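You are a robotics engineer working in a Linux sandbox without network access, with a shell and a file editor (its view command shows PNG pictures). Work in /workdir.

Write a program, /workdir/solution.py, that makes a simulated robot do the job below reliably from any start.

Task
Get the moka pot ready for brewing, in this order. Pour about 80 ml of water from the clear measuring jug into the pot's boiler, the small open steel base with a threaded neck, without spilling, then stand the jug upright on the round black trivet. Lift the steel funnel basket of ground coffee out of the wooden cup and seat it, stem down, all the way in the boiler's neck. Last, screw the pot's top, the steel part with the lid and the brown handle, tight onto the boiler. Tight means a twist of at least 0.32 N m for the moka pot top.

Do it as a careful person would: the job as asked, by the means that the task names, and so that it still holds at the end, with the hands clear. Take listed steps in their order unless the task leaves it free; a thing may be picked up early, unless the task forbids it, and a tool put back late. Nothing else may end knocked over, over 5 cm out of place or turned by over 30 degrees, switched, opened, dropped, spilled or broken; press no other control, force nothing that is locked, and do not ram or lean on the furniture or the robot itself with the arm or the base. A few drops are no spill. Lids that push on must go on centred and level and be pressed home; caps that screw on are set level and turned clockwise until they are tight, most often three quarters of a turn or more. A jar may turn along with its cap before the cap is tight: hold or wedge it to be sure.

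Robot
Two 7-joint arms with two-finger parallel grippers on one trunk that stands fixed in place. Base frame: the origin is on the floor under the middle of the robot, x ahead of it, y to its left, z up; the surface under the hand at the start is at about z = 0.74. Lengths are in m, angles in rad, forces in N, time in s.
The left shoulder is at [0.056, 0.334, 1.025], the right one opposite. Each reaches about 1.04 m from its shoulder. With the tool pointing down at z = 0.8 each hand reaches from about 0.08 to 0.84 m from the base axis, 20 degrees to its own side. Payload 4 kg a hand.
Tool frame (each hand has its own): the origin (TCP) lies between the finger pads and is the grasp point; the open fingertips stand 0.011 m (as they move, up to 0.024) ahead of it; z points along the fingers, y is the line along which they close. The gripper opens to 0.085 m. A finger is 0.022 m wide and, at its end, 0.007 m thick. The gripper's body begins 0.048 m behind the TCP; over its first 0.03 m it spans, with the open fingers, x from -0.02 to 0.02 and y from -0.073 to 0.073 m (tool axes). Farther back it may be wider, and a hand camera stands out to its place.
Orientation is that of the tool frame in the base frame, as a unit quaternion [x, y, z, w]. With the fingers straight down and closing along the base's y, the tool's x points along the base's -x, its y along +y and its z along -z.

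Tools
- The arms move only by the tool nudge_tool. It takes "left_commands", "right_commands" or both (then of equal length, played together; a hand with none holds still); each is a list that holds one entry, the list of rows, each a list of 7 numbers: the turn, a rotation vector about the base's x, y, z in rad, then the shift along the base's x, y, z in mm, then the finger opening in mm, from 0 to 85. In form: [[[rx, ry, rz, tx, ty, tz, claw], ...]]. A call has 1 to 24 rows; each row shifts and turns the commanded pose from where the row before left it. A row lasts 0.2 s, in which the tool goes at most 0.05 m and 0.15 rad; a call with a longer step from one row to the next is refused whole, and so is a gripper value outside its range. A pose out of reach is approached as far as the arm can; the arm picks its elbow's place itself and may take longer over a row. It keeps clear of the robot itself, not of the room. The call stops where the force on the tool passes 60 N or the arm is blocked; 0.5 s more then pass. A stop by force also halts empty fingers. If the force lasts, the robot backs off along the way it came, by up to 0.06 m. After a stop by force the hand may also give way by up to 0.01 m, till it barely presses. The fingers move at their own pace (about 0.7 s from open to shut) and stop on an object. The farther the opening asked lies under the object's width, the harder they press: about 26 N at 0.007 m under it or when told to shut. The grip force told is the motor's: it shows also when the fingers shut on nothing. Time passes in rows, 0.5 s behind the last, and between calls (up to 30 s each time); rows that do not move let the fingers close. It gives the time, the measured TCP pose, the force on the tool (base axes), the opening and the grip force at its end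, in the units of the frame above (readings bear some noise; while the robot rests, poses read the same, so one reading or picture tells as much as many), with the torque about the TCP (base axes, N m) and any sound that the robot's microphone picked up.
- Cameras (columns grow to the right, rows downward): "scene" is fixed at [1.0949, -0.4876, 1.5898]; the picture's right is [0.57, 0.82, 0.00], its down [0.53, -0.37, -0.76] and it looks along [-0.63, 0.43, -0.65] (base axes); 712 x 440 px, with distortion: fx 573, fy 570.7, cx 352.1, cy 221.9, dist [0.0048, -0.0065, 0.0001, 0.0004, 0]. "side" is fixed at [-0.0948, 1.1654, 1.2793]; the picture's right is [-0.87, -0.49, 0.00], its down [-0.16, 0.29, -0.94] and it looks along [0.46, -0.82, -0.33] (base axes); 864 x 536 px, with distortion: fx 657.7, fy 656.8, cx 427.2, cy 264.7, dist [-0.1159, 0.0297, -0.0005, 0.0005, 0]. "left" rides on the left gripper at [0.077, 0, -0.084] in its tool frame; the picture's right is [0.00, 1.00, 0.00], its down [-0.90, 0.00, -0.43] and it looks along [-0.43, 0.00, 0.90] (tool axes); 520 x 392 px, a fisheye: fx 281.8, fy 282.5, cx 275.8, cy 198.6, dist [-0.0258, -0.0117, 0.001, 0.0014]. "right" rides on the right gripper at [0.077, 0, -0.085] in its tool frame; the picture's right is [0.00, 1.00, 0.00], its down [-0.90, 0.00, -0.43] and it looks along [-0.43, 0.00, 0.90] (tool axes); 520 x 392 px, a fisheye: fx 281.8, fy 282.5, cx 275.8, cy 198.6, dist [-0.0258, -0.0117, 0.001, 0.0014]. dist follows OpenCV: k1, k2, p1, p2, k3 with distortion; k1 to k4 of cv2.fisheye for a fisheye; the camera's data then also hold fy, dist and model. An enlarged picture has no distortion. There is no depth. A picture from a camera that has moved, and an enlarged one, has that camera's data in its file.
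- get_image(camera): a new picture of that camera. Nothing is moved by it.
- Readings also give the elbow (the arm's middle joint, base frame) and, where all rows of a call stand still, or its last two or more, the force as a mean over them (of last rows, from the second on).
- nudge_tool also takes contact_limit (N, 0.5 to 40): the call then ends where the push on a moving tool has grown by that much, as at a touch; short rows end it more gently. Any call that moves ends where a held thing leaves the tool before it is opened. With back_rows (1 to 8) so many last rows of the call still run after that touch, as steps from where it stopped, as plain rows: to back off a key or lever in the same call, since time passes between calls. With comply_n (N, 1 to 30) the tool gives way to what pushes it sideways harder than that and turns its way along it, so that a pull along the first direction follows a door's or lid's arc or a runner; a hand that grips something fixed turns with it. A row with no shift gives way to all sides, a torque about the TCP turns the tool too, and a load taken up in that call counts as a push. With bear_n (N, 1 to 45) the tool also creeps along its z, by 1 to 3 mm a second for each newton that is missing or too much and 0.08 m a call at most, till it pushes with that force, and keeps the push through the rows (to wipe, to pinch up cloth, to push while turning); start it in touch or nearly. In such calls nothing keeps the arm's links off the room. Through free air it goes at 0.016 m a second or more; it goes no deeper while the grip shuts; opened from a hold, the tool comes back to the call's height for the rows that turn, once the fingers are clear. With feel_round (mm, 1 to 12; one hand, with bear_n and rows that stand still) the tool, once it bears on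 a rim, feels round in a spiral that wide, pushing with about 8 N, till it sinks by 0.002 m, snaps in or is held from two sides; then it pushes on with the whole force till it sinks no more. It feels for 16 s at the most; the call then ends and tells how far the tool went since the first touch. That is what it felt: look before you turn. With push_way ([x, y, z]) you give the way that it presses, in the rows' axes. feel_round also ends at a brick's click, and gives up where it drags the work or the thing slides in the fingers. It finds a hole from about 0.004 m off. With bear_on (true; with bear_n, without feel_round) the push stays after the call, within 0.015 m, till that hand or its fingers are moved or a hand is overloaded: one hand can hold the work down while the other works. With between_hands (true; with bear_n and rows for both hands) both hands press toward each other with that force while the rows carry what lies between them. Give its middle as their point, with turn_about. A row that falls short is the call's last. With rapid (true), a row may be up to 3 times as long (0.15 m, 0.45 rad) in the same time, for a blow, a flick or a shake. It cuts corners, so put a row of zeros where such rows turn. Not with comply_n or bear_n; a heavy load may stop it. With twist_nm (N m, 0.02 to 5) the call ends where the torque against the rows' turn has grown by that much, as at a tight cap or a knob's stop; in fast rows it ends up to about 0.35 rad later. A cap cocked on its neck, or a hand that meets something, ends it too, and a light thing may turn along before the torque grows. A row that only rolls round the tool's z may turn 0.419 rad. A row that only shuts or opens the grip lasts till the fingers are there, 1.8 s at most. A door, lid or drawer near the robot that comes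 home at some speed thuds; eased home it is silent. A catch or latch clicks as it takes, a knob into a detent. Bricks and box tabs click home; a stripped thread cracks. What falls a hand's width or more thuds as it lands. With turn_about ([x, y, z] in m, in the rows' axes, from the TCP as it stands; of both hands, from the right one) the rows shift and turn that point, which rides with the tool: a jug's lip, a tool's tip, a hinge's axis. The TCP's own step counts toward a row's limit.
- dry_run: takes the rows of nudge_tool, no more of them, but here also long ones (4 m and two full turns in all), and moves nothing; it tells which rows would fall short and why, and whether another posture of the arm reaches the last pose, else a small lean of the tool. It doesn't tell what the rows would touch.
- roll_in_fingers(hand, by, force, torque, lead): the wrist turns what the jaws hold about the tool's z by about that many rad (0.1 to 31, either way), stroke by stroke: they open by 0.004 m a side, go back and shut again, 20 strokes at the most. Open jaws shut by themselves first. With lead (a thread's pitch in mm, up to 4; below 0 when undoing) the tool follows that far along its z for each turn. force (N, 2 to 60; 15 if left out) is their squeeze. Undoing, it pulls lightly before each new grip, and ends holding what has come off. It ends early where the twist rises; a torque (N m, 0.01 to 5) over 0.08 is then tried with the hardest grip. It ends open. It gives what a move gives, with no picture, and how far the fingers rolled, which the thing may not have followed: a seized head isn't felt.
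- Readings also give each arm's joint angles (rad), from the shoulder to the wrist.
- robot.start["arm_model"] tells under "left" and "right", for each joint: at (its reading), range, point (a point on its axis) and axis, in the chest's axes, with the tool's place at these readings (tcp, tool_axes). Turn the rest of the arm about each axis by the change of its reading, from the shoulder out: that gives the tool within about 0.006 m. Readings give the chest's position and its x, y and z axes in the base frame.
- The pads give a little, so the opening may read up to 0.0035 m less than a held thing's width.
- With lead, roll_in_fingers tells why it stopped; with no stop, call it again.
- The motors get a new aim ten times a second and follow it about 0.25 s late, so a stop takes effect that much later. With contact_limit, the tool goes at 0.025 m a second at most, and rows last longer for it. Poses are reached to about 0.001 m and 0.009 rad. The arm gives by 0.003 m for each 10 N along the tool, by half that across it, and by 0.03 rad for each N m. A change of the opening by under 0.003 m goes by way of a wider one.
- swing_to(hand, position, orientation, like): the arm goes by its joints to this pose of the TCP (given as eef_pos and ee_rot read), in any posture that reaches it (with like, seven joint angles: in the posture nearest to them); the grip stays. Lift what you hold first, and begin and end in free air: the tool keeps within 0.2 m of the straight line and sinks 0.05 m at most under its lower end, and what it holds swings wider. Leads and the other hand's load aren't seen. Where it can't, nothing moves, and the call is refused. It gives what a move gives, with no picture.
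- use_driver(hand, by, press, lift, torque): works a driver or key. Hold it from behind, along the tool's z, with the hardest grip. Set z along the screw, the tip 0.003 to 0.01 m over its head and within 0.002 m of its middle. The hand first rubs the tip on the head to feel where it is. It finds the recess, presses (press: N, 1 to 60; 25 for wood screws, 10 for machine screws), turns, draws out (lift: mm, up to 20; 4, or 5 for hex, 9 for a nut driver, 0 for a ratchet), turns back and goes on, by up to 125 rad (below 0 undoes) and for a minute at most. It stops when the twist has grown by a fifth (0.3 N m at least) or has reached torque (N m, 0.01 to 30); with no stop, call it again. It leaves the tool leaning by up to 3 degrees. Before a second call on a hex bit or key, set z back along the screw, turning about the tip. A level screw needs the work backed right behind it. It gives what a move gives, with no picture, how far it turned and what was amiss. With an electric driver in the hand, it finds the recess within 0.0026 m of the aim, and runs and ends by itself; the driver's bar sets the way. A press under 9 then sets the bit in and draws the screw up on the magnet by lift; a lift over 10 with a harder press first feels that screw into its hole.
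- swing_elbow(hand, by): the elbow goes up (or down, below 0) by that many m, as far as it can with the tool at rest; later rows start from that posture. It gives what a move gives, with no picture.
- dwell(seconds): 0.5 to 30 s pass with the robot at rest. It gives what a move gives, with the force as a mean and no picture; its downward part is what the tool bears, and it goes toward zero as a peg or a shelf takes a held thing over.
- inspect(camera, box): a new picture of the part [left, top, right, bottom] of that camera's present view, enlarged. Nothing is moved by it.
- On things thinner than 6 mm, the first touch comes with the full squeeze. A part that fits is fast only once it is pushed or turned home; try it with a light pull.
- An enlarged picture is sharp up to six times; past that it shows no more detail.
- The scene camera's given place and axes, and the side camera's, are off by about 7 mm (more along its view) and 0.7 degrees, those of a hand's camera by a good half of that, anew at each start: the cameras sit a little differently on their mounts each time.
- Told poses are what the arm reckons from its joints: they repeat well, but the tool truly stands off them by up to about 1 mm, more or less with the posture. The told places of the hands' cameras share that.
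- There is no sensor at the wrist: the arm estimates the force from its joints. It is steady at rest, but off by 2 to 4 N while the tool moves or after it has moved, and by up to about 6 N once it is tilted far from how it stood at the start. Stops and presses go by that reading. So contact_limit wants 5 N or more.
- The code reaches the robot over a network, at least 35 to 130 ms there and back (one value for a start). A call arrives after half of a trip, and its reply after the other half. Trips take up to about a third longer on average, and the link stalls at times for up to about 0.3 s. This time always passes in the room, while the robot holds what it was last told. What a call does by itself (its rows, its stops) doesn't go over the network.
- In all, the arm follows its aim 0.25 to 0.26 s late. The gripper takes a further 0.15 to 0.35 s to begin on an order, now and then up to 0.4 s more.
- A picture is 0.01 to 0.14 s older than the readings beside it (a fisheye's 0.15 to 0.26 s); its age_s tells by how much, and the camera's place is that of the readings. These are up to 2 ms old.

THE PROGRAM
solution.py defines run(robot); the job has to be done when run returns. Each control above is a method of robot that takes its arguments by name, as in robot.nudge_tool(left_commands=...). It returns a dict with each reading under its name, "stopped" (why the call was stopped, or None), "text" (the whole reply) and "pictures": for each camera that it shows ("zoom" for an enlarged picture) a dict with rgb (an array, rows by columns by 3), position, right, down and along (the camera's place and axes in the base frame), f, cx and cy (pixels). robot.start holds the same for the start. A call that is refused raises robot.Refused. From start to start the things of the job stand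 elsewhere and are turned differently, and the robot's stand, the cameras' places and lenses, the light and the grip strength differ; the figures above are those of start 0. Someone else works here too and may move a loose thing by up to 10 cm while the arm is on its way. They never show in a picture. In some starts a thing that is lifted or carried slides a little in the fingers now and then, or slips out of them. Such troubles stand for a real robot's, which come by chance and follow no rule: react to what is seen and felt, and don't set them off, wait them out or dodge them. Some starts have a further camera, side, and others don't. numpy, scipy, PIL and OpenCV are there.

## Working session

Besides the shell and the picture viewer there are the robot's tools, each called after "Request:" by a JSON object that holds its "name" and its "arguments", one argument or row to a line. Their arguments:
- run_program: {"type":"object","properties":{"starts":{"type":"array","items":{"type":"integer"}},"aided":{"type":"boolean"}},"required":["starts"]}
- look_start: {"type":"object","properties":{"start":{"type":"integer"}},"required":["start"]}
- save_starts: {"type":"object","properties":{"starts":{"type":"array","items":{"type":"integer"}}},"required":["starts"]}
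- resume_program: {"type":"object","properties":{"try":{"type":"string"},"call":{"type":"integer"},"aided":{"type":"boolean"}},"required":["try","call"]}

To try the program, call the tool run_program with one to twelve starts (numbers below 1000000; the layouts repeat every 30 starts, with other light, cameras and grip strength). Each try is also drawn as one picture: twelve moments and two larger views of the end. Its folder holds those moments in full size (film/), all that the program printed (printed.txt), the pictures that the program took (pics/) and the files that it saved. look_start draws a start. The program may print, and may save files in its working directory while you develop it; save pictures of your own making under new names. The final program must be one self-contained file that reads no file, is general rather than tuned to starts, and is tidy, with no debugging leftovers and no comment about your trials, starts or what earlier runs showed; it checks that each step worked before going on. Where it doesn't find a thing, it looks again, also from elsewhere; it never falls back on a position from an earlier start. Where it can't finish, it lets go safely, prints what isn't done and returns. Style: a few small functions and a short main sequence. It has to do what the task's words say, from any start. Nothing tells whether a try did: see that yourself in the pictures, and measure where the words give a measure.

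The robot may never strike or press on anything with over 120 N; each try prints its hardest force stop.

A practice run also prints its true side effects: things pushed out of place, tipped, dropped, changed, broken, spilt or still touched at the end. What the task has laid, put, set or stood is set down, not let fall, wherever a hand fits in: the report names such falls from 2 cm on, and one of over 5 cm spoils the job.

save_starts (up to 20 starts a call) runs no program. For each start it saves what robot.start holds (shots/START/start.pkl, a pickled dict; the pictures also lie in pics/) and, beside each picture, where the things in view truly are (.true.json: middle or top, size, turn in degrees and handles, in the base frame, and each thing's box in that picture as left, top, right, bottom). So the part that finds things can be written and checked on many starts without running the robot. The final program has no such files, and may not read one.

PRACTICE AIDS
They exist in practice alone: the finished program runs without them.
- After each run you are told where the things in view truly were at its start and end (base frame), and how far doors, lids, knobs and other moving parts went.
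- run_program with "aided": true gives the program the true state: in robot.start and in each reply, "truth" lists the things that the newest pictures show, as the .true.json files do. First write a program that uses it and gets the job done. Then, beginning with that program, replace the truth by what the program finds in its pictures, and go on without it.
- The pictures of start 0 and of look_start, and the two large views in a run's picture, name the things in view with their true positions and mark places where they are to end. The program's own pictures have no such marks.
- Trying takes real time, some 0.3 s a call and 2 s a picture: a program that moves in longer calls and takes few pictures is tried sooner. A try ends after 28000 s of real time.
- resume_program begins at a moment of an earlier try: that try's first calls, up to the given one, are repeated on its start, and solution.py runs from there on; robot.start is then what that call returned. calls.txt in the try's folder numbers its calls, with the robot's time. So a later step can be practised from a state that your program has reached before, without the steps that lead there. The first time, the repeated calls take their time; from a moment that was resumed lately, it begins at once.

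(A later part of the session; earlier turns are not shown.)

```bash
cd /workdir; cat src/f_pot.py; cat src/x_dev.py; cat build.sh dev/brief.sh dev/with.sh
```

```text
# ---------------------------------------------------------------- the funnel

TIP_EDGE = np.array([-0.011, 0, 0.0204])        # the lower edge of slanting fingertips, tool frame
ON_PADS = TIP_EDGE + [0.0076, 0, -0.0076]       # where they pinch the flange: as far in as the cup's rim allows
ON_TIPS = np.array([-0.005, 0, 0.018])          # where they pinch only its lip
FUNNEL_CLEAR = TABLE + 0.146                    # the flange's height at which the stem passes over the cup's rim
SEATED = 0.002 * UP                             # the flange over the neck's edge


def slant_burden(bench, pose, lift):
    """The cost of a slanting tool pose at the cup, which wants the wrist well bent, and of a lift from there."""
    arm = bench.right
    return arm.burden([pose, pose + UP * lift], bench.pillars("funnel")) + 6 * max(0, 0.55 + arm.posture(pose)[5])


def funnel_grasp(bench, funnel):
    """A pinch across the flange, so slanting that the camera can tell how the funnel tilts in it."""
    def cost(grasp):
        over, askew, along = funnel.R[:, 2] @ grasp.R
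        off_slant = abs(math.atan2(over, -along) - deg(66))
        return slant_burden(bench, grasp, 0.07) + 12 * abs(askew) + 8 * max(0, off_slant - deg(7))
    return min((Pose.putting(ON_PADS, funnel.p, pointing(way, deg(lean)))
                for way in np.radians(np.arange(-32, 150, 4)) for lean in (50, 60, 70, 78)), key=cost)


def lip_grasp(bench, cup):
    """A slanting pinch on the raised lip of the funnel that lies in the cup."""
    plans = []
    for angles in product(range(-45, 46, 15), (-90, 90), (40, 50, 60), range(-30, 31, 15)):
        off_top, side, slant, cant = np.radians(angles)
        R = tipped(off_top + side) @ spin([cant, 0, 0]) @ pointing(0, slant)
        grasp = cup @ LYING @ Pose.putting(ON_TIPS, -FLANGE_RADII[1] * heading(off_top), R)
        plans.append((slant_burden(bench, grasp, 0.03) + 0.3 * crowding([grasp], BALLS["hand"][2:], [[*cup.p, 0.04]])
                      + off_top ** 2 + 4 * cant ** 2 + 4 * (slant - 0.8) ** 2, grasp))
    return min(plans, key=lambda plan: plan[0])[1]


def stand_funnel_up(bench):
    """If the funnel has fallen over in its cup, lift it by its lip and lean it on the cup's rim again."""
    arm, mouth = bench.right, Pose(at_height(bench.places["funnel"].p, TABLE + CUP_HEIGHT))
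    cup, score = fit([arm.look(mouth.p, 0.07)], match_lying_funnel, mouth, [0.026, 0.026, 0, 0, 0, math.pi], lever=0.02)
    if score < 0.5:
        return
    bench.lost.discard("funnel")
    grasp, lying = lip_grasp(bench, cup), cup @ LYING
    arm.opening = 18.0
    arm.fly(grasp + 0.025 * lying.R[:, 2], floor=0.9, step=0.02)
    arm.go(grasp, step=0.004, contact_limit=12)
    arm.grip(0)
    if 0.002 < arm.width < 0.009:
        arm.held, turns = arm.pose.inverse() @ lying, [Pose(R=tipped(deg(angle))) for angle in range(0, 360, 15)]
        stand = min((arm.placing(cup @ way @ STANDING @ turn) for way in turns for turn in turns),
                    key=lambda pose: slant_burden(bench, pose, 0.025) + 10 * apart(pose, arm.pose))
        arm.move(arm.pose + UP * 0.028, stand + UP * 0.025, step=0.006, turn=0.07)
        arm.move(stand, step=0.003, contact_limit=10)
        bench.places["funnel"] = arm.load()
    arm.let_go(14, arm.pose + UP * 0.05)


def see_funnel(arm, expected):
    seen, score = settle_funnel(arm.look(expected.p, 0.045), expected, 0.006)
    if score < 0.45:
        raise Setback("cannot make out the funnel")
    return seen


def see_held_funnel(arm):
    arm.check_grip()
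    arm.held = arm.pose.inverse() @ see_funnel(arm, arm.load())


def lift_funnel(arm):
    """Raise the funnel straight up till its stem is clear."""
    arm.go(arm.pose + UP * max(0, FUNNEL_CLEAR - arm.load().p[2]), step=0.012)
    see_held_funnel(arm)


def levelled(arm, place, azimuth):
    """The tool pose, fingers toward the azimuth, that has the held funnel upright at the place."""
    return arm.placing(Pose(place, tipped(azimuth - bearing(arm.held.R[0] + arm.held.R[2]))))


def take_funnel(bench):
    arm = bench.right
    arm.opening = 64.0

    def lookout(funnel):
        grasp = funnel_grasp(bench, funnel)
        return grasp + (0.07 * UP - 0.04 * grasp.R[:, 2])
    try:
        funnel = bench.close_in(arm, "funnel", lookout)
    except Setback:
        stand_funnel_up(bench)
        raise
    bench.scan(arm, arm.look(), "jar", funnel.p, [0.14, 0.14])
    grasp = funnel_grasp(bench, funnel)
    arm.fly(grasp + UP * 0.025, floor=0.9, step=0.02)
    bench.make_sure(arm, "funnel")
    arm.go(grasp, step=0.004, contact_limit=12)
    arm.shut_on("funnel", funnel)
    lift_funnel(arm)


def plan_funnel(bench, neck):
    """Which way the fingers are to point at the boiler, and from where the camera sees it past the funnel."""
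    arm, pillars = bench.right, bench.pillars("boiler", "funnel")
    eye = arm.held.inverse() @ EYE
    short = 2 * FLANGE_RADII[1] + 0.075 * (norm(eye[:2]) + FLANGE_RADII[1]) / eye[2]

    def lookout(azimuth):
        return levelled(arm, neck.p + 0.075 * UP - short * heading(azimuth), azimuth)

    def cost(azimuth):
        hand = [lookout(azimuth), levelled(arm, neck.p, azimuth)]
        return arm.burden(hand, pillars) + crowding([hand[0] @ arm.held], BALLS["funnel"], pillars) + 0.1 * azimuth
    azimuth = min(np.radians(np.arange(30, 180, 10)), key=cost)
    return azimuth, lookout(azimuth)


def sink_funnel(arm, neck):
    """Lower the funnel till the fingertips are at the neck; says whether it went in without tipping on the rim."""
    for lift in (0.0175, (arm.load().p - arm.pose @ TIP_EDGE)[2] + 0.0025):
        arm.move(arm.pose + (neck + UP * lift - arm.load().p), step=0.002, contact_limit=10)
        see_held_funnel(arm)
        if arm.load().tilt() > deg(3) or arm.load().p[2] > neck[2] + 0.02:
            return False
    return True


def lower_funnel(arm, neck, azimuth):
    """Lower the funnel into the neck from just above it, moving over a little whenever it catches on the rim."""
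    arm.go(levelled(arm, neck + UP * 0.042, azimuth), step=0.005, contact_limit=10)
    see_held_funnel(arm)
    seen, score = fit([arm.look(neck, 0.045)], match_near_neck, Pose(neck, tipped(azimuth + math.pi)),
                      [0.004, 0.004, 0, 0, 0, 0], 0.001)
    neck = seen.p if score > 0.5 else neck
    asides = iter(0.0007 * np.array([1, -2, 3, -4, 5, -6]))
    for count in range(6):
        arm.move(levelled(arm, neck + UP * 0.025, azimuth), step=0.004, contact_limit=10)
        if sink_funnel(arm, neck):
            return
        if arm.load().tilt() > deg(3):          # caught in front or behind, it leans toward the hole
            neck = neck + 0.001 * 0.7 ** count * heading(bearing(arm.load().R[:, 2]))
        else:                                   # caught at a side, it cannot lean
            neck = neck + next(asides) * heading(azimuth + math.pi / 2)
        arm.move(arm.pose + UP * 0.008, step=0.003)
    raise Setback("the funnel does not go into the boiler's neck")


def insert_funnel(bench):
    """Line the funnel up over the boiler's neck, lower it and let it settle."""
    arm = bench.right
    if not arm.holding:
        take_funnel(bench)
    boiler = bench.close_in(arm, "boiler", lambda neck: plan_funnel(bench, neck)[1])
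    azimuth = plan_funnel(bench, boiler)[0]
    see_held_funnel(arm)
    arm.go(levelled(arm, boiler.p + UP * 0.075, azimuth), step=0.02)
    try:
        lower_funnel(arm, boiler.p, azimuth)
    except Setback:
        if arm.has_grip():          # if not, it has slipped out over the neck, and is looked for there
            raise
    del bench.places["funnel"]
    arm.let_go(66, arm.pose + UP * 0.03)


def seat_funnel(bench):
    """Put the funnel in, see that it is all the way in, and press its flange home with the fingertips if not."""
    if "funnel" in bench.places:
        insert_funnel(bench)
    arm, home = bench.right, bench.places["boiler"] + SEATED
    for _ in range(3):
        arm.go(Pose.putting(TIP_EDGE, home.p + UP * 0.035, arm.pose.R), step=0.01)
        funnel = see_funnel(arm, home + UP * 0.004)
        place = at_height(funnel.p, home.p[2])
        if funnel.p[2] < place[2] + 0.004 and funnel.tilt() < deg(5):
            return bench.note("boiler", Pose(place), KINDS["funnel"]._replace(settle=None))
        if funnel.p[2] > place[2] + 0.011 and funnel.tilt() > deg(12):
            bench.note("funnel", funnel)
            break
        arm.grip(50)
        arm.move(Pose.putting(TIP_EDGE, place - UP * 0.005, arm.pose.R), step=0.003, contact_limit=10)
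    raise Setback("the funnel does not go all the way in")


# ---------------------------------------------------------------- the top

PINCH = Pose([0, 0, -0.016], pointing(0))       # the tool in the frame of the lid, and the lid in the tool's
FOOT = -LID_HEIGHT * UP
LID_SEEN = Pose([0, 0, 0.0008], tipped(0, deg(-1.2)))       # a held lid's dome hides a little of its far edge
SCREWED_HEIGHT = 0.0795                         # the lid over the funnel's flange
STROKE, LEAST_TURN = 2.6, 3.6                   # the last joint's way to either side; the thread binds after more
PRESS, LAST_PRESS, TIGHT = 45.0, 54.0, 0.34     # N, N, and N m more than the free-running thread takes
CLOCKWISE = np.array([0, 0, -0.1, 0, 0, 0])


def over_lid(arm, place, roll=0.0):
    """The tool upright at the pinch on a lid at the place, with the last joint at the roll."""
    return Pose(place, tipped(arm.plane(Pose(place) @ PINCH) + roll)) @ PINCH


def pinch_top(bench, arm):
    """Pinch the top across its lid, clear of the handle and the spout, with room to turn it clockwise."""
    arm.opening = 85.0

    def grasp(top):
        grasps = [top @ Pose(R=tipped(deg(azimuth))) @ PINCH for azimuth in (0, -20, 20, 180, 160, 200)]
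        return min(grasps, key=lambda pose: abs(arm.roll_at(pose) - 1.8) + 1.5 * abs(pose.R[:, 0] @ top.R[:, 1]))

    def lookout(top):
        R, across = grasp(top).R, heading(arm.plane(grasp(top)) - math.pi / 2)
        return min((Pose(top.p + UP * 0.12, spin(deg(lean) * across) @ R) for lean in (0, 15)), key=arm.strain)
    top = bench.close_in(arm, "top", lookout)
    arm.fly(grasp(top) + top.R[:, 2] * 0.05, floor=0.9, step=0.02)
    bench.make_sure(arm, "top")
    arm.go(grasp(top), step=0.004, contact_limit=12)
    arm.shut_on("top", top)


def see_held_top(arm):
    """Note how the top lies in the fingers."""
    arm.check_grip()
    top, lid = arm.load(), arm.pose @ (PINCH + 0.014 * UP)
    view = arm.look(lid @ (0.007 * UP), 0.06)
    rough, _ = fit([view], match_held_top, lid, [0.006, 0.002, 0.018, 0, 0.45, 0], 0.002, 0.04, drag=(0, 0.15))
    seen, score = fit([view], match_lid, rough, [0.003, 0.001, 0.004, 0, 0.1, 0], 0.001, 0.04)
    if score < 0.33:
        raise Setback("cannot make out the top in the hand")
    seen = seen @ LID_SEEN @ Pose(R=tipped(bearing(lid.R.T @ top.R[:, 0])))
    if norm(seen @ FOOT - top @ FOOT) > 0.003:
        arm.held = arm.pose.inverse() @ seen
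    if arm.held.p[2] > -0.005 or arm.held.tilt() < deg(168):
        raise Setback("the top has slid far in the fingers")


def take_top(bench, arm):
    pinch_top(bench, arm)
    arm.go(arm.placing(arm.load().upright(at_height(arm.load().p, TABLE + LID_HEIGHT + 0.022))), step=0.006, turn=0.06)
    see_held_top(arm)


def park_top(bench, arm, *other):
    """Stand the top on a free spot of the table near where it is, one that the other hand reaches too."""
    here = arm.load().upright(at_height(arm.load().p, TABLE + LID_HEIGHT))

    def cost(top):
        return (sum(hand.burden([over_lid(hand, top.p)], bench.pillars("top")) for hand in (arm, *other))
                + crowding([top], [[0, 0, -0.045, 0.08]], bench.pillars("top"))
                + 2 * norm(top.p - here.p) + 100 * max(0, NEAR_EDGE - top.p[0]))
    top = min((here + shift for shift in nearby(0.05, 0.1, 0.15, 0.2)), key=cost)
    bench.bring(arm, arm.placing(top + UP * 0.022))
    arm.move(arm.placing(top + UP * -0.015), step=0.003, contact_limit=10)
    arm.move(arm.pose + UP * 0.002)
    bench.note("top", top)
    arm.let_go(85, arm.pose @ Pose(-0.08 * UP))


def top_lookout(bench, arm, neck):
    """From where, with the top low beside the boiler, the camera sees the funnel in it."""
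    pillars, lid = bench.pillars("top"), at_height(neck.p, TABLE + LID_HEIGHT + 0.022)

    def cost(pose):
        return (arm.burden([pose], pillars) + crowding([pose @ arm.held], BALLS["top"], pillars)
                + 2 * norm(pose.p - arm.pose.p) + 0.1 * abs(arm.roll_at(pose) - arm.roll)
                + 30 * max(0, NEAR_EDGE - pose.p[0]))
    besides = [over_lid(arm, lid, roll) @ Pose([-0.055, aside, 0])
               for roll in np.linspace(-0.4, STROKE, 11) for aside in (-0.095, 0.095)]
    return min((arm.placing((pose @ arm.held).upright(at_height(pose.p, lid[2]))) for pose in besides), key=cost)


def set_top_on(bench, arm):
    """Lower the top over the boiler's neck and press it onto the thread; says whether it went on."""
    neck = bench.close_in(arm, "boiler", lambda neck: top_lookout(bench, arm, neck))

    def over(lift):
        return arm.placing(arm.load().upright(neck.p + UP * (LID_HEIGHT + lift)))
    see_held_top(arm)
    arm.go(Pose(at_height(arm.pose.p, over(0.015).p[2]), over(0.015).R), over(0.015), step=0.018)
    see_held_top(arm)
    touched = arm.move(over(0.012), over(-0.022), step=0.003, contact_limit=10)
    for search in ({}, {"feel_round": 4}) if touched else ():
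        arm.send([np.zeros(6)] * 3, bear_n=10, **search)
        see_held_top(arm)
        if abs(arm.load().p[2] - neck.p[2] - SCREWED_HEIGHT - 0.003) < 0.005:
            return True
    arm.move(over(0.02), step=0.01)
    return False


def leave_top_on(bench, arm):
    height = bench.places["boiler"].p[2] + SCREWED_HEIGHT
    bench.note("top", arm.load().upright(at_height(arm.load().p, height)))
    arm.let_go(85, arm.pose + UP * 0.06)


def put_top_on(bench):
    """Set the top on the boiler with the hand that can turn it there, the other one passing it if need be."""
    arm, other = bench.right, bench.left
    if arm.strain(over_lid(arm, bench.places["boiler"].p + UP * LID_HEIGHT)) > 0.88:
        arm, other = other, arm
    if not (arm.holding or other.holding) and arm.strain(over_lid(arm, bench.places["top"].p)) > 0.88:
        take_top(bench, other)
    if other.holding:
        park_top(bench, other, arm)
    other.rest()
    if not arm.holding:
        take_top(bench, arm)
    if not set_top_on(bench, arm):
        park_top(bench, arm)
        raise Setback("the top does not go onto the boiler's neck")
    bench.screwer, bench.turned, bench.twists = arm, 0.0, []
    if arm.pose.tilt() < deg(178.5):
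        leave_top_on(bench, arm)


def stroke(bench, arm):
    """Turn the top clockwise as far as the wrist goes, pressing the boiler onto the table; says whether it binds."""
    while arm.roll > 0.2 - STROKE:
        start = arm.pose
        arm.send([CLOCKWISE] * 4, bear_n=PRESS if bench.turned > 1.2 else 15)
        bench.turned += wrap(bearing(start.R[:, 0]) - bearing(arm.pose.R[:, 0]))
        bench.twists.append(arm.torque[2])
        arm.check_grip()
        if len(bench.twists) > 5 and np.mean(bench.twists[-3:]) - np.median(bench.twists[:-3][:12]) > TIGHT:
            return True
    return False


def screw_top(bench):
    if not bench.screwer:
        put_top_on(bench)
    arm = bench.screwer
    for _ in range(4):
        if not arm.holding:
            pinch_top(bench, arm)
        bound = stroke(bench, arm)
        if bound and bench.turned < LEAST_TURN:
            arm.send([-CLOCKWISE] * int(10 * bench.turned), bear_n=10)
            arm.go(arm.pose + UP * 0.04, step=0.005)
            bench.screwer = None
            raise Setback("the top has gone on askew")
        if bound:
            arm.send([[0, 0, 0, 0, 0, -np.clip((LAST_PRESS - arm.force[2]) * 0.3, 0, 3.5)], *[CLOCKWISE] * 3])
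        leave_top_on(bench, arm)
        if bound:
            return
    raise Setback("the top does not come tight")


# ---------------------------------------------------------------- the job

def put_down(bench, arm):
    """Leave what the hand holds where it is safe."""
    if arm.holding == "jug":
        park_jug(bench, arm)
    elif arm.holding == "funnel":
        home = arm.placing(bench.places["funnel"])
        bench.bring(arm, home + UP * 0.07)
        arm.move(home, step=0.003, contact_limit=10)
        arm.let_go(66, arm.pose + UP * 0.07)
    elif arm.holding == "top":
        (leave_top_on if bench.screwer else park_top)(bench, arm)


def recover(bench, arm):
    """After a setback: put down what the hand no longer holds well, and lift an empty hand off its work."""
    if arm.holding == "handle" or arm.holding and not arm.has_grip():
        arm.holding = None
    if arm.holding:
        try:
            {"jug": Arm.check_grip, "funnel": lift_funnel, "top": see_held_top}[arm.holding](arm)
        except Setback:
            put_down(bench, arm)
    if not arm.holding:
        arm.let_go(85, Pose(at_height(arm.pose.p, max(arm.pose.p[2], 0.95)), arm.pose.R))


def attempt(bench, step, tries=8):
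    """Do a step, looking for what is missing and beginning anew after a setback; says whether it is done."""
    for count in range(tries):
        try:
            for arm in (bench.left, bench.right) if count else ():
                recover(bench, arm)
            if bench.lost:
                bench.survey()
            step(bench)
            return True
        except (Setback, bench.robot.Refused) as setback:
            print("Setback:", setback)
        if bench.vain_searches > 2:
            break
    return False


def leave(bench, arm):
    """Let go safely and take the hand out of the way."""
    for _ in range(3):
        try:
            recover(bench, arm)
            put_down(bench, arm)
            return arm.rest()
        except (Setback, bench.robot.Refused) as setback:
            print("Setback:", setback)


STEPS = [
    ("checking the left camera", lambda bench: bench.true_up_camera(bench.left)),
    ("checking the right camera", lambda bench: bench.true_up_camera(bench.right)),
    ("pouring the water", pour_water),
    ("standing the jug on the trivet", stand_jug),
    ("seating the funnel in the boiler", seat_funnel),
    ("screwing the top on", screw_top),
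]


def run(robot):
    bench, steps = Bench(robot), list(STEPS)
    while steps and attempt(bench, steps[0][1]):
        steps.pop(0)
    for arm in (bench.left, bench.right):
        leave(bench, arm)
    print("Not done: " + ", ".join(name for name, _ in steps) if steps else "The moka pot is ready.")


# ---------------------------------------------------------------- dev helpers
import pickle, sys, builtins, traceback, time
np.set_printoptions(precision=4, suppress=True, linewidth=200)
LAST, DATA, LOG = {}, [], open('log.txt', 'w')
T0 = time.time()
def say(*a): builtins.print(f"[{LAST.get('n')}]", *a, file=LOG, flush=True)
def print(*a):
    say('PRINT', *a, *([LAST.get('score')] if a[0] == 'Setback:' else []))
    if str(a[0]).startswith(('Setback', 'Not done', 'The ')): builtins.print(*a)
def mm(v): return np.round(np.asarray(v) * 1000, 1)
def true_jug():
    t = LAST['measuring jug']; c = np.array(t['centre']); az = deg(t['yaw'] + 180)
    return Pose.putting([-0.015, 0, 0.0722], c, tipped(az, deg(t['tilt'])))
def true_place(name):
    try:
        if name == 'jug': return true_jug().p
        if name == 'boiler': return at_height(LAST['moka boiler neck']['top'], 0.8015)
        if name == 'trivet': return at_height(LAST['trivet']['centre'], 0.754)
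        if name == 'top': t = LAST['moka pot top']; return np.array(t['centre']) + 0.019 * heading(deg(t['yaw'])) + UP * 0.045
        if name == 'funnel': return np.array(LAST['coffee funnel basket']['centre']) + [0.005, 0.003, 0.028]
        if name == 'jar': return at_height(LAST['jar lid']['centre'], 0.871)
    except KeyError: return np.full(3, np.nan)
TRUE_NAMES = {'jug': ('measuring jug',), 'handle': ('measuring jug',), 'funnel': ('coffee funnel basket',), 'top': ('moka pot top',)}
_call = Arm.call
def _logged(self, tool, **a):
    t0 = time.time()
    o = _call(self, tool, **a); LAST['n'] = LAST.get('n', 0) + 1
    LAST['clock'] = o.get('clock', LAST.get('clock'))
    spent = LAST.setdefault('spent', {}); spent[tool] = np.add(spent.get(tool, 0), [1, time.time() - t0])
    b = LAST['bench']
    if self.side + '_joint angles' in o: LAST['joints' + self.side] = np.array(o[self.side + '_joint angles'])
    for arm in (b.left, b.right):
        for n in TRUE_NAMES.get(arm.holding, ()): LAST.setdefault('touched', set()).add(n)
    for t in o.get('truth', []):
        if 'centre' in t or t['name'] == 'moka boiler neck':
            old = LAST.get(t['name'])
            if old and t['name'] not in ('moka pot lid', 'lid') and 'centre' in t and norm(np.subtract(old['centre'], t['centre'])) > 0.006 and t['name'] not in LAST.get('touched', ()): say('MOVED', t['name'], old['centre'], old.get('yaw'), t['centre'], t.get('yaw'), t.get('tilt'))
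            LAST[t['name']] = t; LAST.get('touched', set()).discard(t['name'])
    if o.get('stopped'): say('  ! STOPPED', self.side, tool, o['stopped'].split(';')[0].replace('the force on the tool changed by as much as was asked', 'touch'))
    if 'bear_n' in a and b.screwer: say('twist', round(b.turned, 1), mm(self.pose.p - b.places['boiler'].p), self.force.round(0), round(self.roll, 1), self.width, round(self.torque[2], 2))
    elif self.holding in ('top', 'funnel') and ('bear_n' in a or 'contact_limit' in a or o.get('stopped')): say('  at', mm(self.load().p - b.places['boiler'].p), self.force.round(0), self.torque.round(2), self.width)
    extra = [l for l in o['text'].split('\n') if not l.startswith(('left', 'right', 'chest', 'clock', 'stops so', 'stopped'))]
    if extra and extra != ['every row is in reach'] and tool not in ('inspect', 'get_image', 'swing_elbow'): say('  >', str(extra)[:200])
    if tool in ('inspect', 'get_image'):
        st = [f.name for f in traceback.extract_stack()[:-2] if f.name not in ('_w', '_logged', '<listcomp>')][-3:]
        pic = dict(list(o['pictures'].values())[0]); pic['rgb'] = cv2.imencode('.png', pic['rgb'])[1]
        DATA.append(dict(n=LAST['n'], tag=st, side=self.side, tool=(self.pose.p, self.pose.R), mount=(self.mount.p, self.mount.R), held=(self.held.p.copy(), self.held.R), picture=pic, truth={k: v for k, v in LAST.items() if isinstance(v, dict) and 'name' in v}))
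    return o
Arm.call = _logged
def spy(owner, name, after, before=None):
    f = owner[name] if isinstance(owner, dict) else getattr(owner, name)
    def _w(*a, **k):
        if before: before(*a)
        r = f(*a, **k)
        try: after(r, *a)
        except Exception as e: say('spy failed', name, repr(e))
        return r
    owner.__setitem__(name, _w) if isinstance(owner, dict) else setattr(owner, name, _w)
G = globals()
spy(G, 'fit', lambda r, *a: (LAST.__setitem__('score', (LAST.get('score', [])[-2:] + [round(float(r[1]), 2)])), LAST.__setitem__('fit', r[0])))
spy(Bench, '__init__', lambda r, b, *a: LAST.__setitem__('bench', b))
spy(Bench, 'confirm', lambda r, b, arm, name, place: say('confirm', arm.side[0], name, r, LAST.pop('score', None), 'err', mm((b.places[name].p if r else place) - true_place(name)), round(math.degrees(bearing(b.places[name].R[:, 0]))) if r else '', np.round((b.places[name].p if r else place)[:2], 3)))
spy(Bench, 'make_sure', lambda r, b, arm, name, *a: say('sure', name, LAST.pop('score')[-1], mm(LAST['fit'].p - b.places[name].p)))
spy(G, 'true_mount', lambda r, *a: say('mount', mm(r[0].p), Rotation.from_matrix(r[0].R).as_rotvec(degrees=True).round(2), mm(r[1])))
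def _keep(arm, *a): LAST['held'] = (arm.held.p.copy(), arm.held.R.copy())
def _same(arm): return 'same' if np.allclose(arm.held.p, LAST['held'][0]) else 'NEW'
def _jug(r, arm, *a):
    j = LAST['fit']; d = (arm.pose @ HOOKED.inverse()).inverse() @ j
    say('jug in hand', _same(arm), len(a), LAST.pop('score', [0])[-1], 'w', arm.width, 'turn', Rotation.from_matrix(d.R).as_rotvec(degrees=True).round(1), mm(d @ HOOKED.p - HOOKED.p), 'tilt', round(math.degrees(math.acos(j.R[2, 2])), 1), *(('true', LAST['measuring jug']['tilt'], 'lip err', mm(j @ LIP - true_jug() @ LIP), 'used', mm(arm.load() @ LIP - true_jug() @ LIP)) if 'measuring jug' in LAST else ()))
spy(G, 'watch_jug', _jug, _keep)
spy(G, 'millilitres', lambda r, *a: say('  ml', round(r, 1), LAST.pop('score', [0])[-1], 't', LAST['clock']))
def _funnel(r, arm):
    f = arm.load(); r = arm.held; t = LAST.get('coffee funnel basket')
    say('funnel in hand', LAST.pop('score', [0])[-1], mm(r.p), r.R[:, 2].round(3), 'tilt', round(math.degrees(math.acos(f.R[2, 2])), 1), *(('true', t['tilt'], 'err', mm(f @ [0, 0, -0.029] - t['centre'])) if t else ()))
spy(G, 'see_held_funnel', _funnel)
spy(G, 'sink_funnel', lambda r, arm, neck: say('SINK', r, 'aim', mm((neck - LAST['bench'].places['boiler'].p) @ tipped(bearing(arm.pose.R[:, 2])))[:2], 'is', mm((arm.load().p - neck) @ tipped(bearing(arm.pose.R[:, 2]))), 'tilt', (arm.load().R[:, 2] @ tipped(bearing(arm.pose.R[:, 2])) * 57.3)[:2].round(1)))
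def _top(r, arm):
    t = LAST.get('moka pot top')
    say('top in hand', _same(arm), LAST.pop('score', [0])[-1], mm(arm.pose.inverse() @ (LAST['fit'] @ LID_SEEN).p), 'in-hand tilt', round(180 - math.degrees((arm.pose.inverse() @ LAST['fit'] @ LID_SEEN).tilt()), 1), 'w', arm.width, *(('true tilt', t['tilt'], 'err', mm(arm.load().p - true_place('top'))) if t else ()))
spy(G, 'see_held_top', _top, _keep)
spy(G, 'see_funnel', lambda r, arm, e: arm.holding or say('seated?', LAST.pop('score')[-1], mm(r.p - e.p), round(math.degrees(r.tilt()), 1), LAST.get('coffee funnel basket', {}).get('centre'), LAST.get('coffee funnel basket', {}).get('tilt')))
spy(Arm, 'fly', lambda r, arm, goal, *a: say('carry' if arm.holding else 'fly', arm.side[0], np.round(a, 3), goal.p.round(3), 'strain', round(arm.strain(goal), 2), arm.posture(goal).round(1), (LAST['joints' + arm.side] * np.resize([arm.sign, 1], 7)).round(1), 't', LAST['clock']))
spy(G, 'lip_grasp', lambda r, b, cup: say('LYING', LAST['score'], cup.p, round(math.degrees(bearing(cup.R[:, 0]))), 'way', round(math.degrees(bearing(r.R[:, 2]))), 'lean', round(180 - math.degrees(r.tilt()))))
spy(Arm, 'swing', lambda r, arm, *a: r or say('SWING REFUSED'))
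spy(G, 'attempt', lambda r, *a: say('==== step', r, 'clock', LAST.get('clock'), 'wall', round(time.time() - T0)))
_run = run
def run(robot):
    try: _run(robot)
    except Exception:
        say(traceback.format_exc()); builtins.print('CRASH', traceback.format_exc()[-300:])
    finally:
        say('spent', LAST.get('spent'), 'cpu', time.process_time())
        pickle.dump(DATA, open('data.pkl', 'wb'))
#!/bin/sh
cd /workdir; cat src/a_geometry.py src/b_vision.py src/c_arm.py src/d_find.py src/e_jug.py src/f_pot.py > solution.py
[ "$1" = final ] || cat src/x_dev.py >> solution.py
python -m pyflakes solution.py 2>/dev/null; python -m py_compile solution.py
#!/bin/sh
# brief.sh RUN : the telling lines of the logs
for d in runs/$1*; do echo "== $d"; grep -v "ml 0.0\|hand same\|\] fly\|] twist\|STOPPED.*as much as was asked\|spent\|${2:-@@@}" $d/log.txt | sed 's/stopped in row.*far along[^[]*//' | cut -c1-140; grep "twist" $d/log.txt | awk '{printf "%s:%s ", $3, $NF} END {print ""}'; done
#!/bin/sh
# with.sh <<EOF extra code : the dev build with extra code behind it
cd /workdir; ./build.sh; cat >> solution.py; python -m py_compile solution.py
```

```bash
cd /workdir; cat src/b_vision.py src/d_find.py
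```

```text
# ---------------------------------------------------------------- pictures

EYE = np.array([0.077, 0.0, -0.0845])       # a hand camera's place and line of sight, tool frame
GAZE = np.array([-0.4307, 0.0, 0.9025])
DROOP = math.atan2(-GAZE[0], GAZE[2])


class View:
    """A hand camera's picture as brightness and warmth (red against blue), read at points in space."""

    def __init__(self, picture, tool, mount=Pose()):
        axes = np.array([picture["right"], picture["down"], picture["along"]]).T
        self.picture, self.tool = picture, tool
        self.told = tool.inverse() @ Pose(picture["position"], Rotation.from_matrix(axes).as_matrix())
        self.pose = tool @ self.told @ mount
        rgb = picture["rgb"].astype(np.float32) + 6
        self.layers = np.dstack([np.log(rgb.mean(2)), (rgb[..., 0] - rgb[..., 2]) / rgb.sum(2)])

    def pixels(self, points):
        lens = self.picture
        x, y, z = np.moveaxis((self.pose.inverse() @ points).astype(np.float32), -1, 0)
        if lens.get("model") == "fisheye":
            off = np.hypot(x, y) + 1e-9
            angle = np.arctan2(off, z)
            scale = angle * np.polyval([*lens["dist"][::-1], 1], angle ** 2) / off
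        else:
            scale = 1 / np.maximum(z, 1e-3)
        return lens["cx"] + lens["f"] * x * scale, lens["cy"] + lens.get("fy", lens["f"]) * y * scale

    def reader(self, near, grain):
        """A function from points to (brightness, warmth), smoothed to the grain; NaN outside."""
        layers = cv2.GaussianBlur(self.layers, (0, 0),
                                  max(0.3, 0.4 * grain * self.picture["f"] / norm(near - self.pose.p)))

        def read(points):
            u, v = (np.atleast_2d(a).astype(np.float32) for a in self.pixels(points))
            return np.moveaxis(cv2.remap(layers, u, v, cv2.INTER_LINEAR, borderValue=(np.nan, np.nan)), -1, 0)
        return read


def ring(radius, z=0.0, count=32):
    angles = np.linspace(-math.pi, math.pi, count, endpoint=False)
    radii = radius(angles) if callable(radius) else radius
    return np.stack([radii * np.cos(angles), radii * np.sin(angles), np.full(count, z)], -1)


def sure(lead, scale):
    """How clearly, from -1 to 1, the leads of each candidate are above zero."""
    return np.nan_to_num(np.tanh(lead / scale)).mean(-1)


def rate(views, match, base, offsets, grain, pivot=(0, 0, 0)):
    """How well the pictures match a thing at each offset (shift, turn about the pivot) from base."""
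    scores = np.zeros(len(offsets))
    for view in views:
        read = view.reader(base.p, grain)
        for first in range(0, len(offsets), 4000):
            part = offsets[first:first + 4000]
            turns = (base.R @ spin(part[:, 3:])).transpose(0, 2, 1)
            places = (base @ (part[:, :3] + pivot))[:, None]
            scores[first:first + 4000] += match(lambda points: read((points - pivot) @ turns + places), grain)
    return scores / len(views)


def lattice(counts, steps):
    axes = [np.arange(-count, count + 1) * step for count, step in zip(counts, steps)]
    return np.stack(np.meshgrid(*axes, indexing="ij"), -1).reshape(-1, 6)


def fit(views, match, base, spans, grain=0.002, lever=0.05, pivot=(0, 0, 0), drag=(0, 0)):
    """The best matching pose about the spans (x, y, z, turns) round base, and its score less drag * (shift, turn)."""
    spans, best, pivot = np.array(spans, float), np.zeros(6), np.array(pivot, float)
    units = np.array([1, 1, 1, 1 / lever, 1 / lever, 1 / lever])
    counts, step = np.ceil(spans / (grain * units)), grain
    for _ in range(12):
        offsets = best + lattice(counts, step * units)
        scores = (rate(views, match, base, offsets, max(step, 0.0006), pivot)
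                  - norm(offsets.reshape(-1, 2, 3), axis=2) @ drag)
        moved, best = np.abs((offsets[scores.argmax()] - best) / units).max(), offsets[scores.argmax()]
        if moved < (counts.max() - 0.5) * step:
            step /= 2
        if step < 0.0001:
            break
        counts = (spans > 0) * 2
    return base @ Pose.putting(pivot, best[:3] + pivot, spin(best[3:])), scores.max()


def true_mount(views, necks):
    """How a camera sits off its told pose, from where it saw the boiler's neck in several views."""
    rays = [view.pose.inverse() @ neck for view, neck in zip(views, necks)]

    def misfit(guess):
        mount, neck = Pose(guess[:3], spin(guess[3:6])), [*guess[6:], TABLE + BOILER_HEIGHT]
        misses = [np.cross((view.tool @ view.told @ mount).inverse() @ neck, ray / norm(ray))
                  for view, ray in zip(views, rays)]
        return np.r_[np.ravel(misses) / 0.0005, guess[:3] / 0.003, guess[3:6] / 0.006]
    result = least_squares(misfit, np.r_[np.zeros(6), necks[0][:2]], x_scale=0.001)
    return Pose(result.x[:3], spin(result.x[3:6])), np.abs(result.fun[:-6]).max() * 0.0005


# ---------------------------------------------------------------- the things and how they look
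# Each match takes `see` (points in the thing's frame -> brightness, warmth) and the grain in metres.

TABLE, NEAR_EDGE = 0.74, 0.27         # the table's height, and the least x at which a thing is well on it
NECK_RADIUS, BOILER_HEIGHT = 0.026, 0.0615
TRIVET_RADIUS, TRIVET_HEIGHT = 0.072, 0.014
LID_RADIUS, LID_HEIGHT = 0.0408, 0.092
FLANGE_RADII = (0.0244, 0.0274)
CUP_RADIUS, CUP_HEIGHT = 0.035, 0.076
STANDING = Pose([0.011, 0, 0.012], tipped(0, deg(13)))      # the funnel's flange from the cup's mouth: on the rim,
LYING = Pose([0.0165, 0, -0.0065], tipped(0, deg(54)))      # and fallen over inside
JUG_HEIGHT = 0.145
WATER_RADIUS = 0.034


def match_neck(see, grain):
    """The boiler's bright rim round its darker inside; origin in the middle of the rim."""
    return sure(see(ring(NECK_RADIUS + grain))[0] - see(ring(NECK_RADIUS - grain))[0], 0.9)


def match_near_neck(see, grain):
    """From close above: the half of the rim that faces x, whose dark top ends at the bright thread."""
    inner, outer = (see(ring(0.0275 + side * grain, 0, 48)[13:36])[0] for side in (-1, 1))
    return sure(outer - inner, 0.9)


def match_boiler(see, grain):
    inside, shoulder = see(ring(0.014, 0, 12)), see(ring(0.032, -0.016, 12))
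    table = see(ring(0.06, -BOILER_HEIGHT, 12))
    return (3 * match_neck(see, grain) + sure(table[1] - inside[1], 0.06)
            + sure(shoulder[0] - inside[0], 0.5) + sure(table[0] - inside[0] + 0.2, 0.3)) / 6


def match_trivet(see, grain):
    """A colourless slatted disc on the wood; origin in the middle of its top."""
    edge, table = (see(ring(TRIVET_RADIUS + side * (grain + 0.001), -0.003)) for side in (-1, 1))
    slats = see(ring(0.045))
    return np.minimum(sure(table[1] - edge[1] + 0.1 * (table[0] - edge[0]), 0.08),
                      0.6 + 0.4 * sure(0.1 - slats[1], 0.04))


def match_lid(see, grain):
    """A round steel lid; origin in the middle of its edge."""
    inner, outer = see(ring(LID_RADIUS - grain)), see(ring(LID_RADIUS + grain))
    return sure(np.abs(inner[0] - outer[0]) + 3 * (outer[1] - inner[1]), 0.6)


def match_top(see, grain):
    knob, steel = see(ring(0.0065, 0.024, 16)), see(ring(0.029, 0.003, 16))
    return (2 * match_lid(see, grain) + sure(knob[1] - steel[1], 0.08) + sure(0.07 - steel[1], 0.04)) / 4


def match_held_top(see, grain):
    """The lid and its dark knob as the camera of the hand that holds it sees them, x toward that camera."""
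    inner, outer = (see(ring(0.0092 + side * grain, 0, 16) @ tipped(0, deg(56)).T + 0.0225 * UP) for side in (-1, 1))
    return (2 * match_lid(see, grain) + sure(outer[0] - inner[0], 0.4)) / 3


def match_top_handle(see, grain):
    """The top's steel arm and brown handle along its x, the spout opposite."""
    def stands_out(points, aside):
        points = np.array(points)
        return see(points), (see(points + [0, aside, 0]) + see(points - [0, aside, 0])) / 2
    arm, beside_arm = stands_out([[x, 0, -0.001] for x in (0.044, 0.047, 0.05, 0.053)], 0.009)
    grip, beside_grip = stands_out([[x, 0, -0.004] for x in (0.06, 0.063, 0.066, 0.069)], 0.013)
    spout, beside_spout = stands_out([[x, 0, -0.003] for x in (-0.043, -0.045)], 0.02)
    return (sure(beside_arm[1] - arm[1], 0.1) + sure(0.07 - arm[1], 0.04) + sure(grip[1] - 0.07, 0.04)
            + sure(grip[1] - beside_grip[1], 0.1) + sure(beside_spout[0] - spout[0], 0.5)) / 5


def match_jar(see, grain):
    """A jar's plain bright lid; origin in the middle of its top."""
    inner, outer, middle = see(ring(0.042 - grain)), see(ring(0.046 + grain)), see(ring(0.02))
    return np.minimum(sure(inner[0] - outer[0], 0.3), sure(0.05 - middle[1], 0.03))


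def match_funnel(see, grain):
    """A steel flange round brown grounds; origin in the middle of the flange."""
    low, high = FLANGE_RADII
    inset = min(grain, (high - low) / 2)
    within, inner, outer, beyond = (see(ring(r, 0, 40)) for r in (low - grain, low + inset, high - inset, high + grain))
    grounds = see(ring(0.014, 0, 40))
    edges = (2 * sure(inner[0] - within[0], 0.7) + sure(np.abs(outer[0] - beyond[0]), 0.5)) / 3
    return np.minimum(edges, sure(grounds[1] - inner[1] - 0.08, 0.05))


def match_lying_funnel(see, grain):
    """The cup's rim round its shaded inside, and the raised half of the flange; origin in the cup's mouth."""
    within, flange = (np.tensordot([1, -3], see(LYING @ -ring(FLANGE_RADII[0] + more, 0, 60)[17:44]), 1)
                      for more in (-grain, min(grain, 0.0015)))
    shade, rim = (see(ring(CUP_RADIUS + side * grain))[0] for side in (-1, 1))
    return (sure(flange - within, 0.7) + sure(rim - shade, 0.4)) / 2


def jug_rim(grow, spout=0.0125):
    return ring(lambda a: 0.0592 + grow + spout * np.exp(-np.abs(a / 0.27) ** 1.5), JUG_HEIGHT - 0.001, 64)


def match_rim(see, grain, spout=0.0125):
    """The jug's rim, a dark and colourless line; origin under the jug's axis, x toward the spout."""
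    wide = 0.0012 + 1.5 * grain
    line, inner, outer = (np.tensordot([1, 3], see(jug_rim(grow, spout)), 1) for grow in (0, -wide, wide))
    return sure(np.minimum(inner, outer) - line, 0.3)


def match_jug(see, grain):
    water, table = see(ring(0.044, 0.033, 16)), see(ring(0.064, 0.033, 16))
    return (2 * match_rim(see, grain, 0) + sure(table[1] - water[1], 0.08)) / 3


def water_level(view, neck):
    """The water's height over the table, from its far edge against the boiler's dark wall; 0 where none shows."""
    eye, heights = view.pose.p, np.arange(0.004, 0.046, 0.00025)
    arc = ring(WATER_RADIUS, 0, 160)[50:111] @ tipped(bearing(neck - eye)).T
    edges = at_height(neck, TABLE) + arc + heights[:, None, None] * UP
    in_mouth = eye + (edges - eye) * (neck[2] - eye[2]) / (edges[..., 2:] - eye[2])
    hidden = norm(in_mouth - neck, axis=-1) > NECK_RADIUS - 0.0015
    profile = np.ma.median(np.ma.array(view.reader(neck, 0.0006)(edges)[0], mask=hidden), axis=1).filled(np.nan)
    steps = np.nan_to_num(np.correlate(profile, np.repeat([0.1, 0, -0.1], [10, 1, 10]), "valid"))
    return heights[steps.argmax() + 10] if steps.max() > 0.3 and steps.argmax() > 2 else 0.0


# ---------------------------------------------------------------- finding things

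def settle_jug(view, pose):
    pose, _ = fit([view], partial(match_rim, spout=0), pose, [0.008, 0.008, 0.006, 0, 0, 0])
    pose, _ = fit([view], match_rim, pose, [0.002, 0.002, 0.002, 0, 0, math.pi], lever=0.07)
    return fit([view], match_rim, pose, [0.002, 0.002, 0.002, 0, 0, 0.05], 0.001, 0.07)


def settle_top(view, pose):
    return fit([view], match_top_handle, pose, [0, 0, 0, 0, 0, math.pi])[0], rate(
        [view], match_top, pose, np.zeros((1, 6)), 0.001)[0]


def settle_funnel(view, pose, sunk=0.0):
    rough, _ = fit([view], match_funnel, pose, [0.006, 0.006, sunk, 0.3, 0.3, 0], 0.003, 0.02, drag=(0, 0.3))
    return fit([view], match_funnel, rough, [0.002, 0.002, sunk / 3, 0.1, 0.1, 0], 0.001, 0.02)


# match, height of the thing's origin, radius of a picture of it, least score in a wide and in a near view, finer fit
Kind = namedtuple("Kind", "match height size hint enough settle", defaults=[None])
KINDS = {
    "jug": Kind(match_jug, TABLE, 0.1, 0.22, 0.36, settle_jug),
    "boiler": Kind(match_boiler, TABLE + BOILER_HEIGHT, 0.05, 0.3, 0.45),
    "trivet": Kind(match_trivet, TABLE + TRIVET_HEIGHT, 0.1, 0.42, 0.5),
    "funnel": Kind(match_funnel, TABLE + 0.088, 0.055, 0.18, 0.5, settle_funnel),
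    "top": Kind(match_top, TABLE + LID_HEIGHT, 0.085, 0.39, 0.55, settle_top),
    "jar": Kind(match_jar, TABLE + 0.131, 0.07, 0.6, 0.55),
}
PILLARS = {                                  # x, y, top, radius in each thing's frame
    "jug": [[0, 0, JUG_HEIGHT, 0.061], [0.05, 0, JUG_HEIGHT, 0.023], [-0.085, 0, 0.14, 0.017]],
    "boiler": [[0, 0, 0, 0.04]], "funnel": [[0, 0, 0.008, 0.048]], "jar": [[0, 0, 0, 0.05]],
    "top": [[0, 0, 0.032, 0.045], [0.06, 0, 0, 0.02]], "trivet": [[0, 0, 0, TRIVET_RADIUS]],
}
STATIONS = [                                 # hand, camera's x and y, the fingers' lean
    ("right", 0.33, -0.28, 22), ("left", 0.33, 0.26, 22), ("left", 0.62, 0.16, 32), ("right", 0.52, -0.2, 25),
    ("right", 0.3, -0.48, 15), ("left", 0.32, 0.46, 15), ("left", 0.4, 0.06, 15), ("right", 0.68, -0.05, 32)]


class Bench:
    """The two arms, and where the things were last seen."""

    def __init__(self, robot):
        self.robot, self.left, self.right = robot, Arm(robot, "left"), Arm(robot, "right")
        self.places, self.kinds, self.lost = {}, dict(KINDS), {"jug", "boiler", "trivet", "funnel", "top"}
        self.vain_searches = 0
        self.doubted = np.zeros(3)                       # the place that a last look did not bear out
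        self.poured_to = deg(56)                         # the jug's tilt up to which nothing more runs out
        self.screwer, self.turned = None, 0.0            # the hand that screws the top on, and how far it has
        self.twists = []                                 # the twist that it has felt on the way

    def pillars(self, *but):
        return [[*self.places[name] @ part[:3], part[3]] for name, parts in PILLARS.items()
                if name in self.places and name not in but for part in parts]

    def confirm(self, arm, name, place):
        """Fit the thing in an enlarged picture of the place; says whether it is there."""
        kind = self.kinds[name]
        view = arm.look(place + UP * JUG_HEIGHT * (name == "jug"), kind.size)
        pose, score = fit([view], kind.match, Pose(place), [0.02, 0.02, 0, 0, 0, 0])
        if kind.settle:
            pose, score = kind.settle(view, pose)
        if score < kind.enough or abs(pose.p[2] - place[2]) > 0.015:
            return False
        self.places[name] = pose
        self.lost.discard(name)
        return True

    def scan(self, arm, view, name, middle, reach):
        """Try the likeliest spots of a wide view, within the reach (x, y) of the middle."""
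        kind = self.kinds[name]
        offsets = lattice(np.r_[np.array(reach) / 0.004, np.zeros(4)].round(), [0.004] * 6)
        base = Pose(at_height(middle, kind.height))
        scores = rate([view], kind.match, base, offsets, 0.003)
        for _ in range(3):
            best = offsets[scores.argmax()]
            if scores.max() > kind.hint and self.confirm(arm, name, base @ best[:3]):
                return True
            scores[norm(offsets - best, axis=1) < 0.04] = -1
        return False

    def survey(self):
        """Look over the table with the free hands, from one station after another, till nothing is missing."""
        for side, x, y, lean in STATIONS:
            arm = getattr(self, side)
            if self.lost and not arm.holding:
                arm.fly(Pose.putting(EYE, [x, y, 1.3], pointing(0, deg(lean))), floor=1.15)
                view = arm.look()
                for name in sorted(self.lost):
                    self.scan(arm, view, name, [x + 0.13, y], [0.24, 0.4])
        for arm in (self.left, self.right):
            if not arm.holding:
                arm.rest()
        self.vain_searches = self.vain_searches + 1 if self.lost else 0
        if self.lost:
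            raise Setback("could not find the " + " or the ".join(sorted(self.lost)))

    def refind(self, arm, name):
        """Find a thing where it was or near there; returns how far it has moved."""
        before = self.places[name].p
        last = at_height(before, self.kinds[name].height)
        if not (self.confirm(arm, name, last) or self.scan(arm, arm.look(), name, last, [0.14, 0.14])):
            self.lost.add(name)
            raise Setback(f"lost sight of the {name}")
        return norm(self.places[name].p - before)

    def bring(self, arm, goal, short=0.0):
        """Take an empty hand to the goal high up, a loaded one to it or short of it by a low way that is clear."""
        if not arm.holding:
            return arm.fly(goal)
        pillars, low = [*self.pillars(arm.holding), *TRUNK], min(arm.pose.p[2], goal.p[2])

        def cost(choice):
            way = arm.route(goal, *choice)
            loads, places = [pose @ arm.held for pose in way], [pose.p for pose in (arm.pose, *way, goal)]
            length, overhang = norm(np.diff(places, axis=0), axis=1).sum(), NEAR_EDGE - min(load.p[0] for load in loads)
            return (arm.burden(way) + 12 * choice[0] + 3 * length + 30 * max(0, overhang)
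                    + crowding(way, BALLS["hand"], pillars, sum) + crowding(loads, BALLS[arm.holding], pillars, sum))
        choice = min(((low + lift, bow) for lift in (0, 0.025, 0.05, 0.08, 0.12, 0.17, 0.23)
                      for bow in (0, -0.12, 0.12, -0.25, 0.25, -0.45, 0.45)), key=cost)
        if not short:
            return arm.fly(goal, *choice, step=0.024, turn=0.08)
        stops = [pose for pose in arm.route(goal, *choice) if norm((pose.p - goal.p)[:2]) > short]
        if stops:
            self.bring(arm, stops[-1])

    def close_in(self, arm, name, plan):
        """Go to the lookout that the plan gives for the thing's place, till the thing is seen to have stayed."""
        for _ in range(4):
            self.bring(arm, plan(self.places[name]))
            if self.refind(arm, name) < 0.02:
                return self.places[name]
        raise Setback(f"the {name} keeps moving")

    def make_sure(self, arm, name):
        """A last look, past whatever is in the way by now, that the thing is still where it was."""
        kind, place = self.kinds[name], self.places[name]
        seen, score = fit([arm.look(place.p, kind.size)], kind.match, place, [0.012, 0.012, 0, 0, 0, 0])
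        if (score < 0.25 or norm(seen.p - place.p) > 0.008) and norm(self.doubted - place.p) > 0.005:
            self.doubted = place.p
            raise Setback(f"the {name} seems to have been moved")

    def note(self, name, pose, looks_like=None):
        """Keep where a thing has been put, and what it looks like there."""
        self.places[name] = pose
        self.kinds[name] = (looks_like or self.kinds[name])._replace(height=pose.p[2])

    def true_up_camera(self, arm):
        """Find how the hand's camera really sits by looking at the boiler from all round."""
        views, necks = [], []
        for twist, distance, aside in ((-100, 0.27, 20), (-60, 0.42, 0), (0, 0.27, -20), (60, 0.42, -20),
                                       (100, 0.27, 20), (40, 0.3, 0)):
            neck = self.places["boiler"].p
            sight = spin([deg(aside), 0, 0]) @ spin([0, deg(8), 0]) @ GAZE
            facing = pointing(bearing(neck - arm.shoulder) + deg(twist), deg(20))
            leans = [deg(lean) * heading(deg(way)) for lean in (0, 12, 24) for way in range(0, 360, 45)]
            arm.fly(min((viewpoint(neck, distance, spin(lean) @ facing, sight) for lean in leans),
                        key=lambda pose: arm.burden([pose], self.pillars())), floor=0.98)
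            view = arm.look(neck, 0.05)
            pose, score = fit([view], match_neck, Pose(neck), [0.016, 0.016, 0.004, 0, 0, 0])
            if score > 0.4:
                views, necks = views + [view], necks + [pose.p]
            elif self.refind(arm, "boiler") > 0.02:
                raise Setback("the boiler has moved")
        mount, miss = true_mount(views, necks) if len(views) > 4 else (None, math.inf)
        if miss > 0.002:
            raise Setback(f"the {arm.side} camera's views of the boiler do not agree")
        arm.mount = mount
        self.refind(arm, "boiler")
        arm.rest()
```

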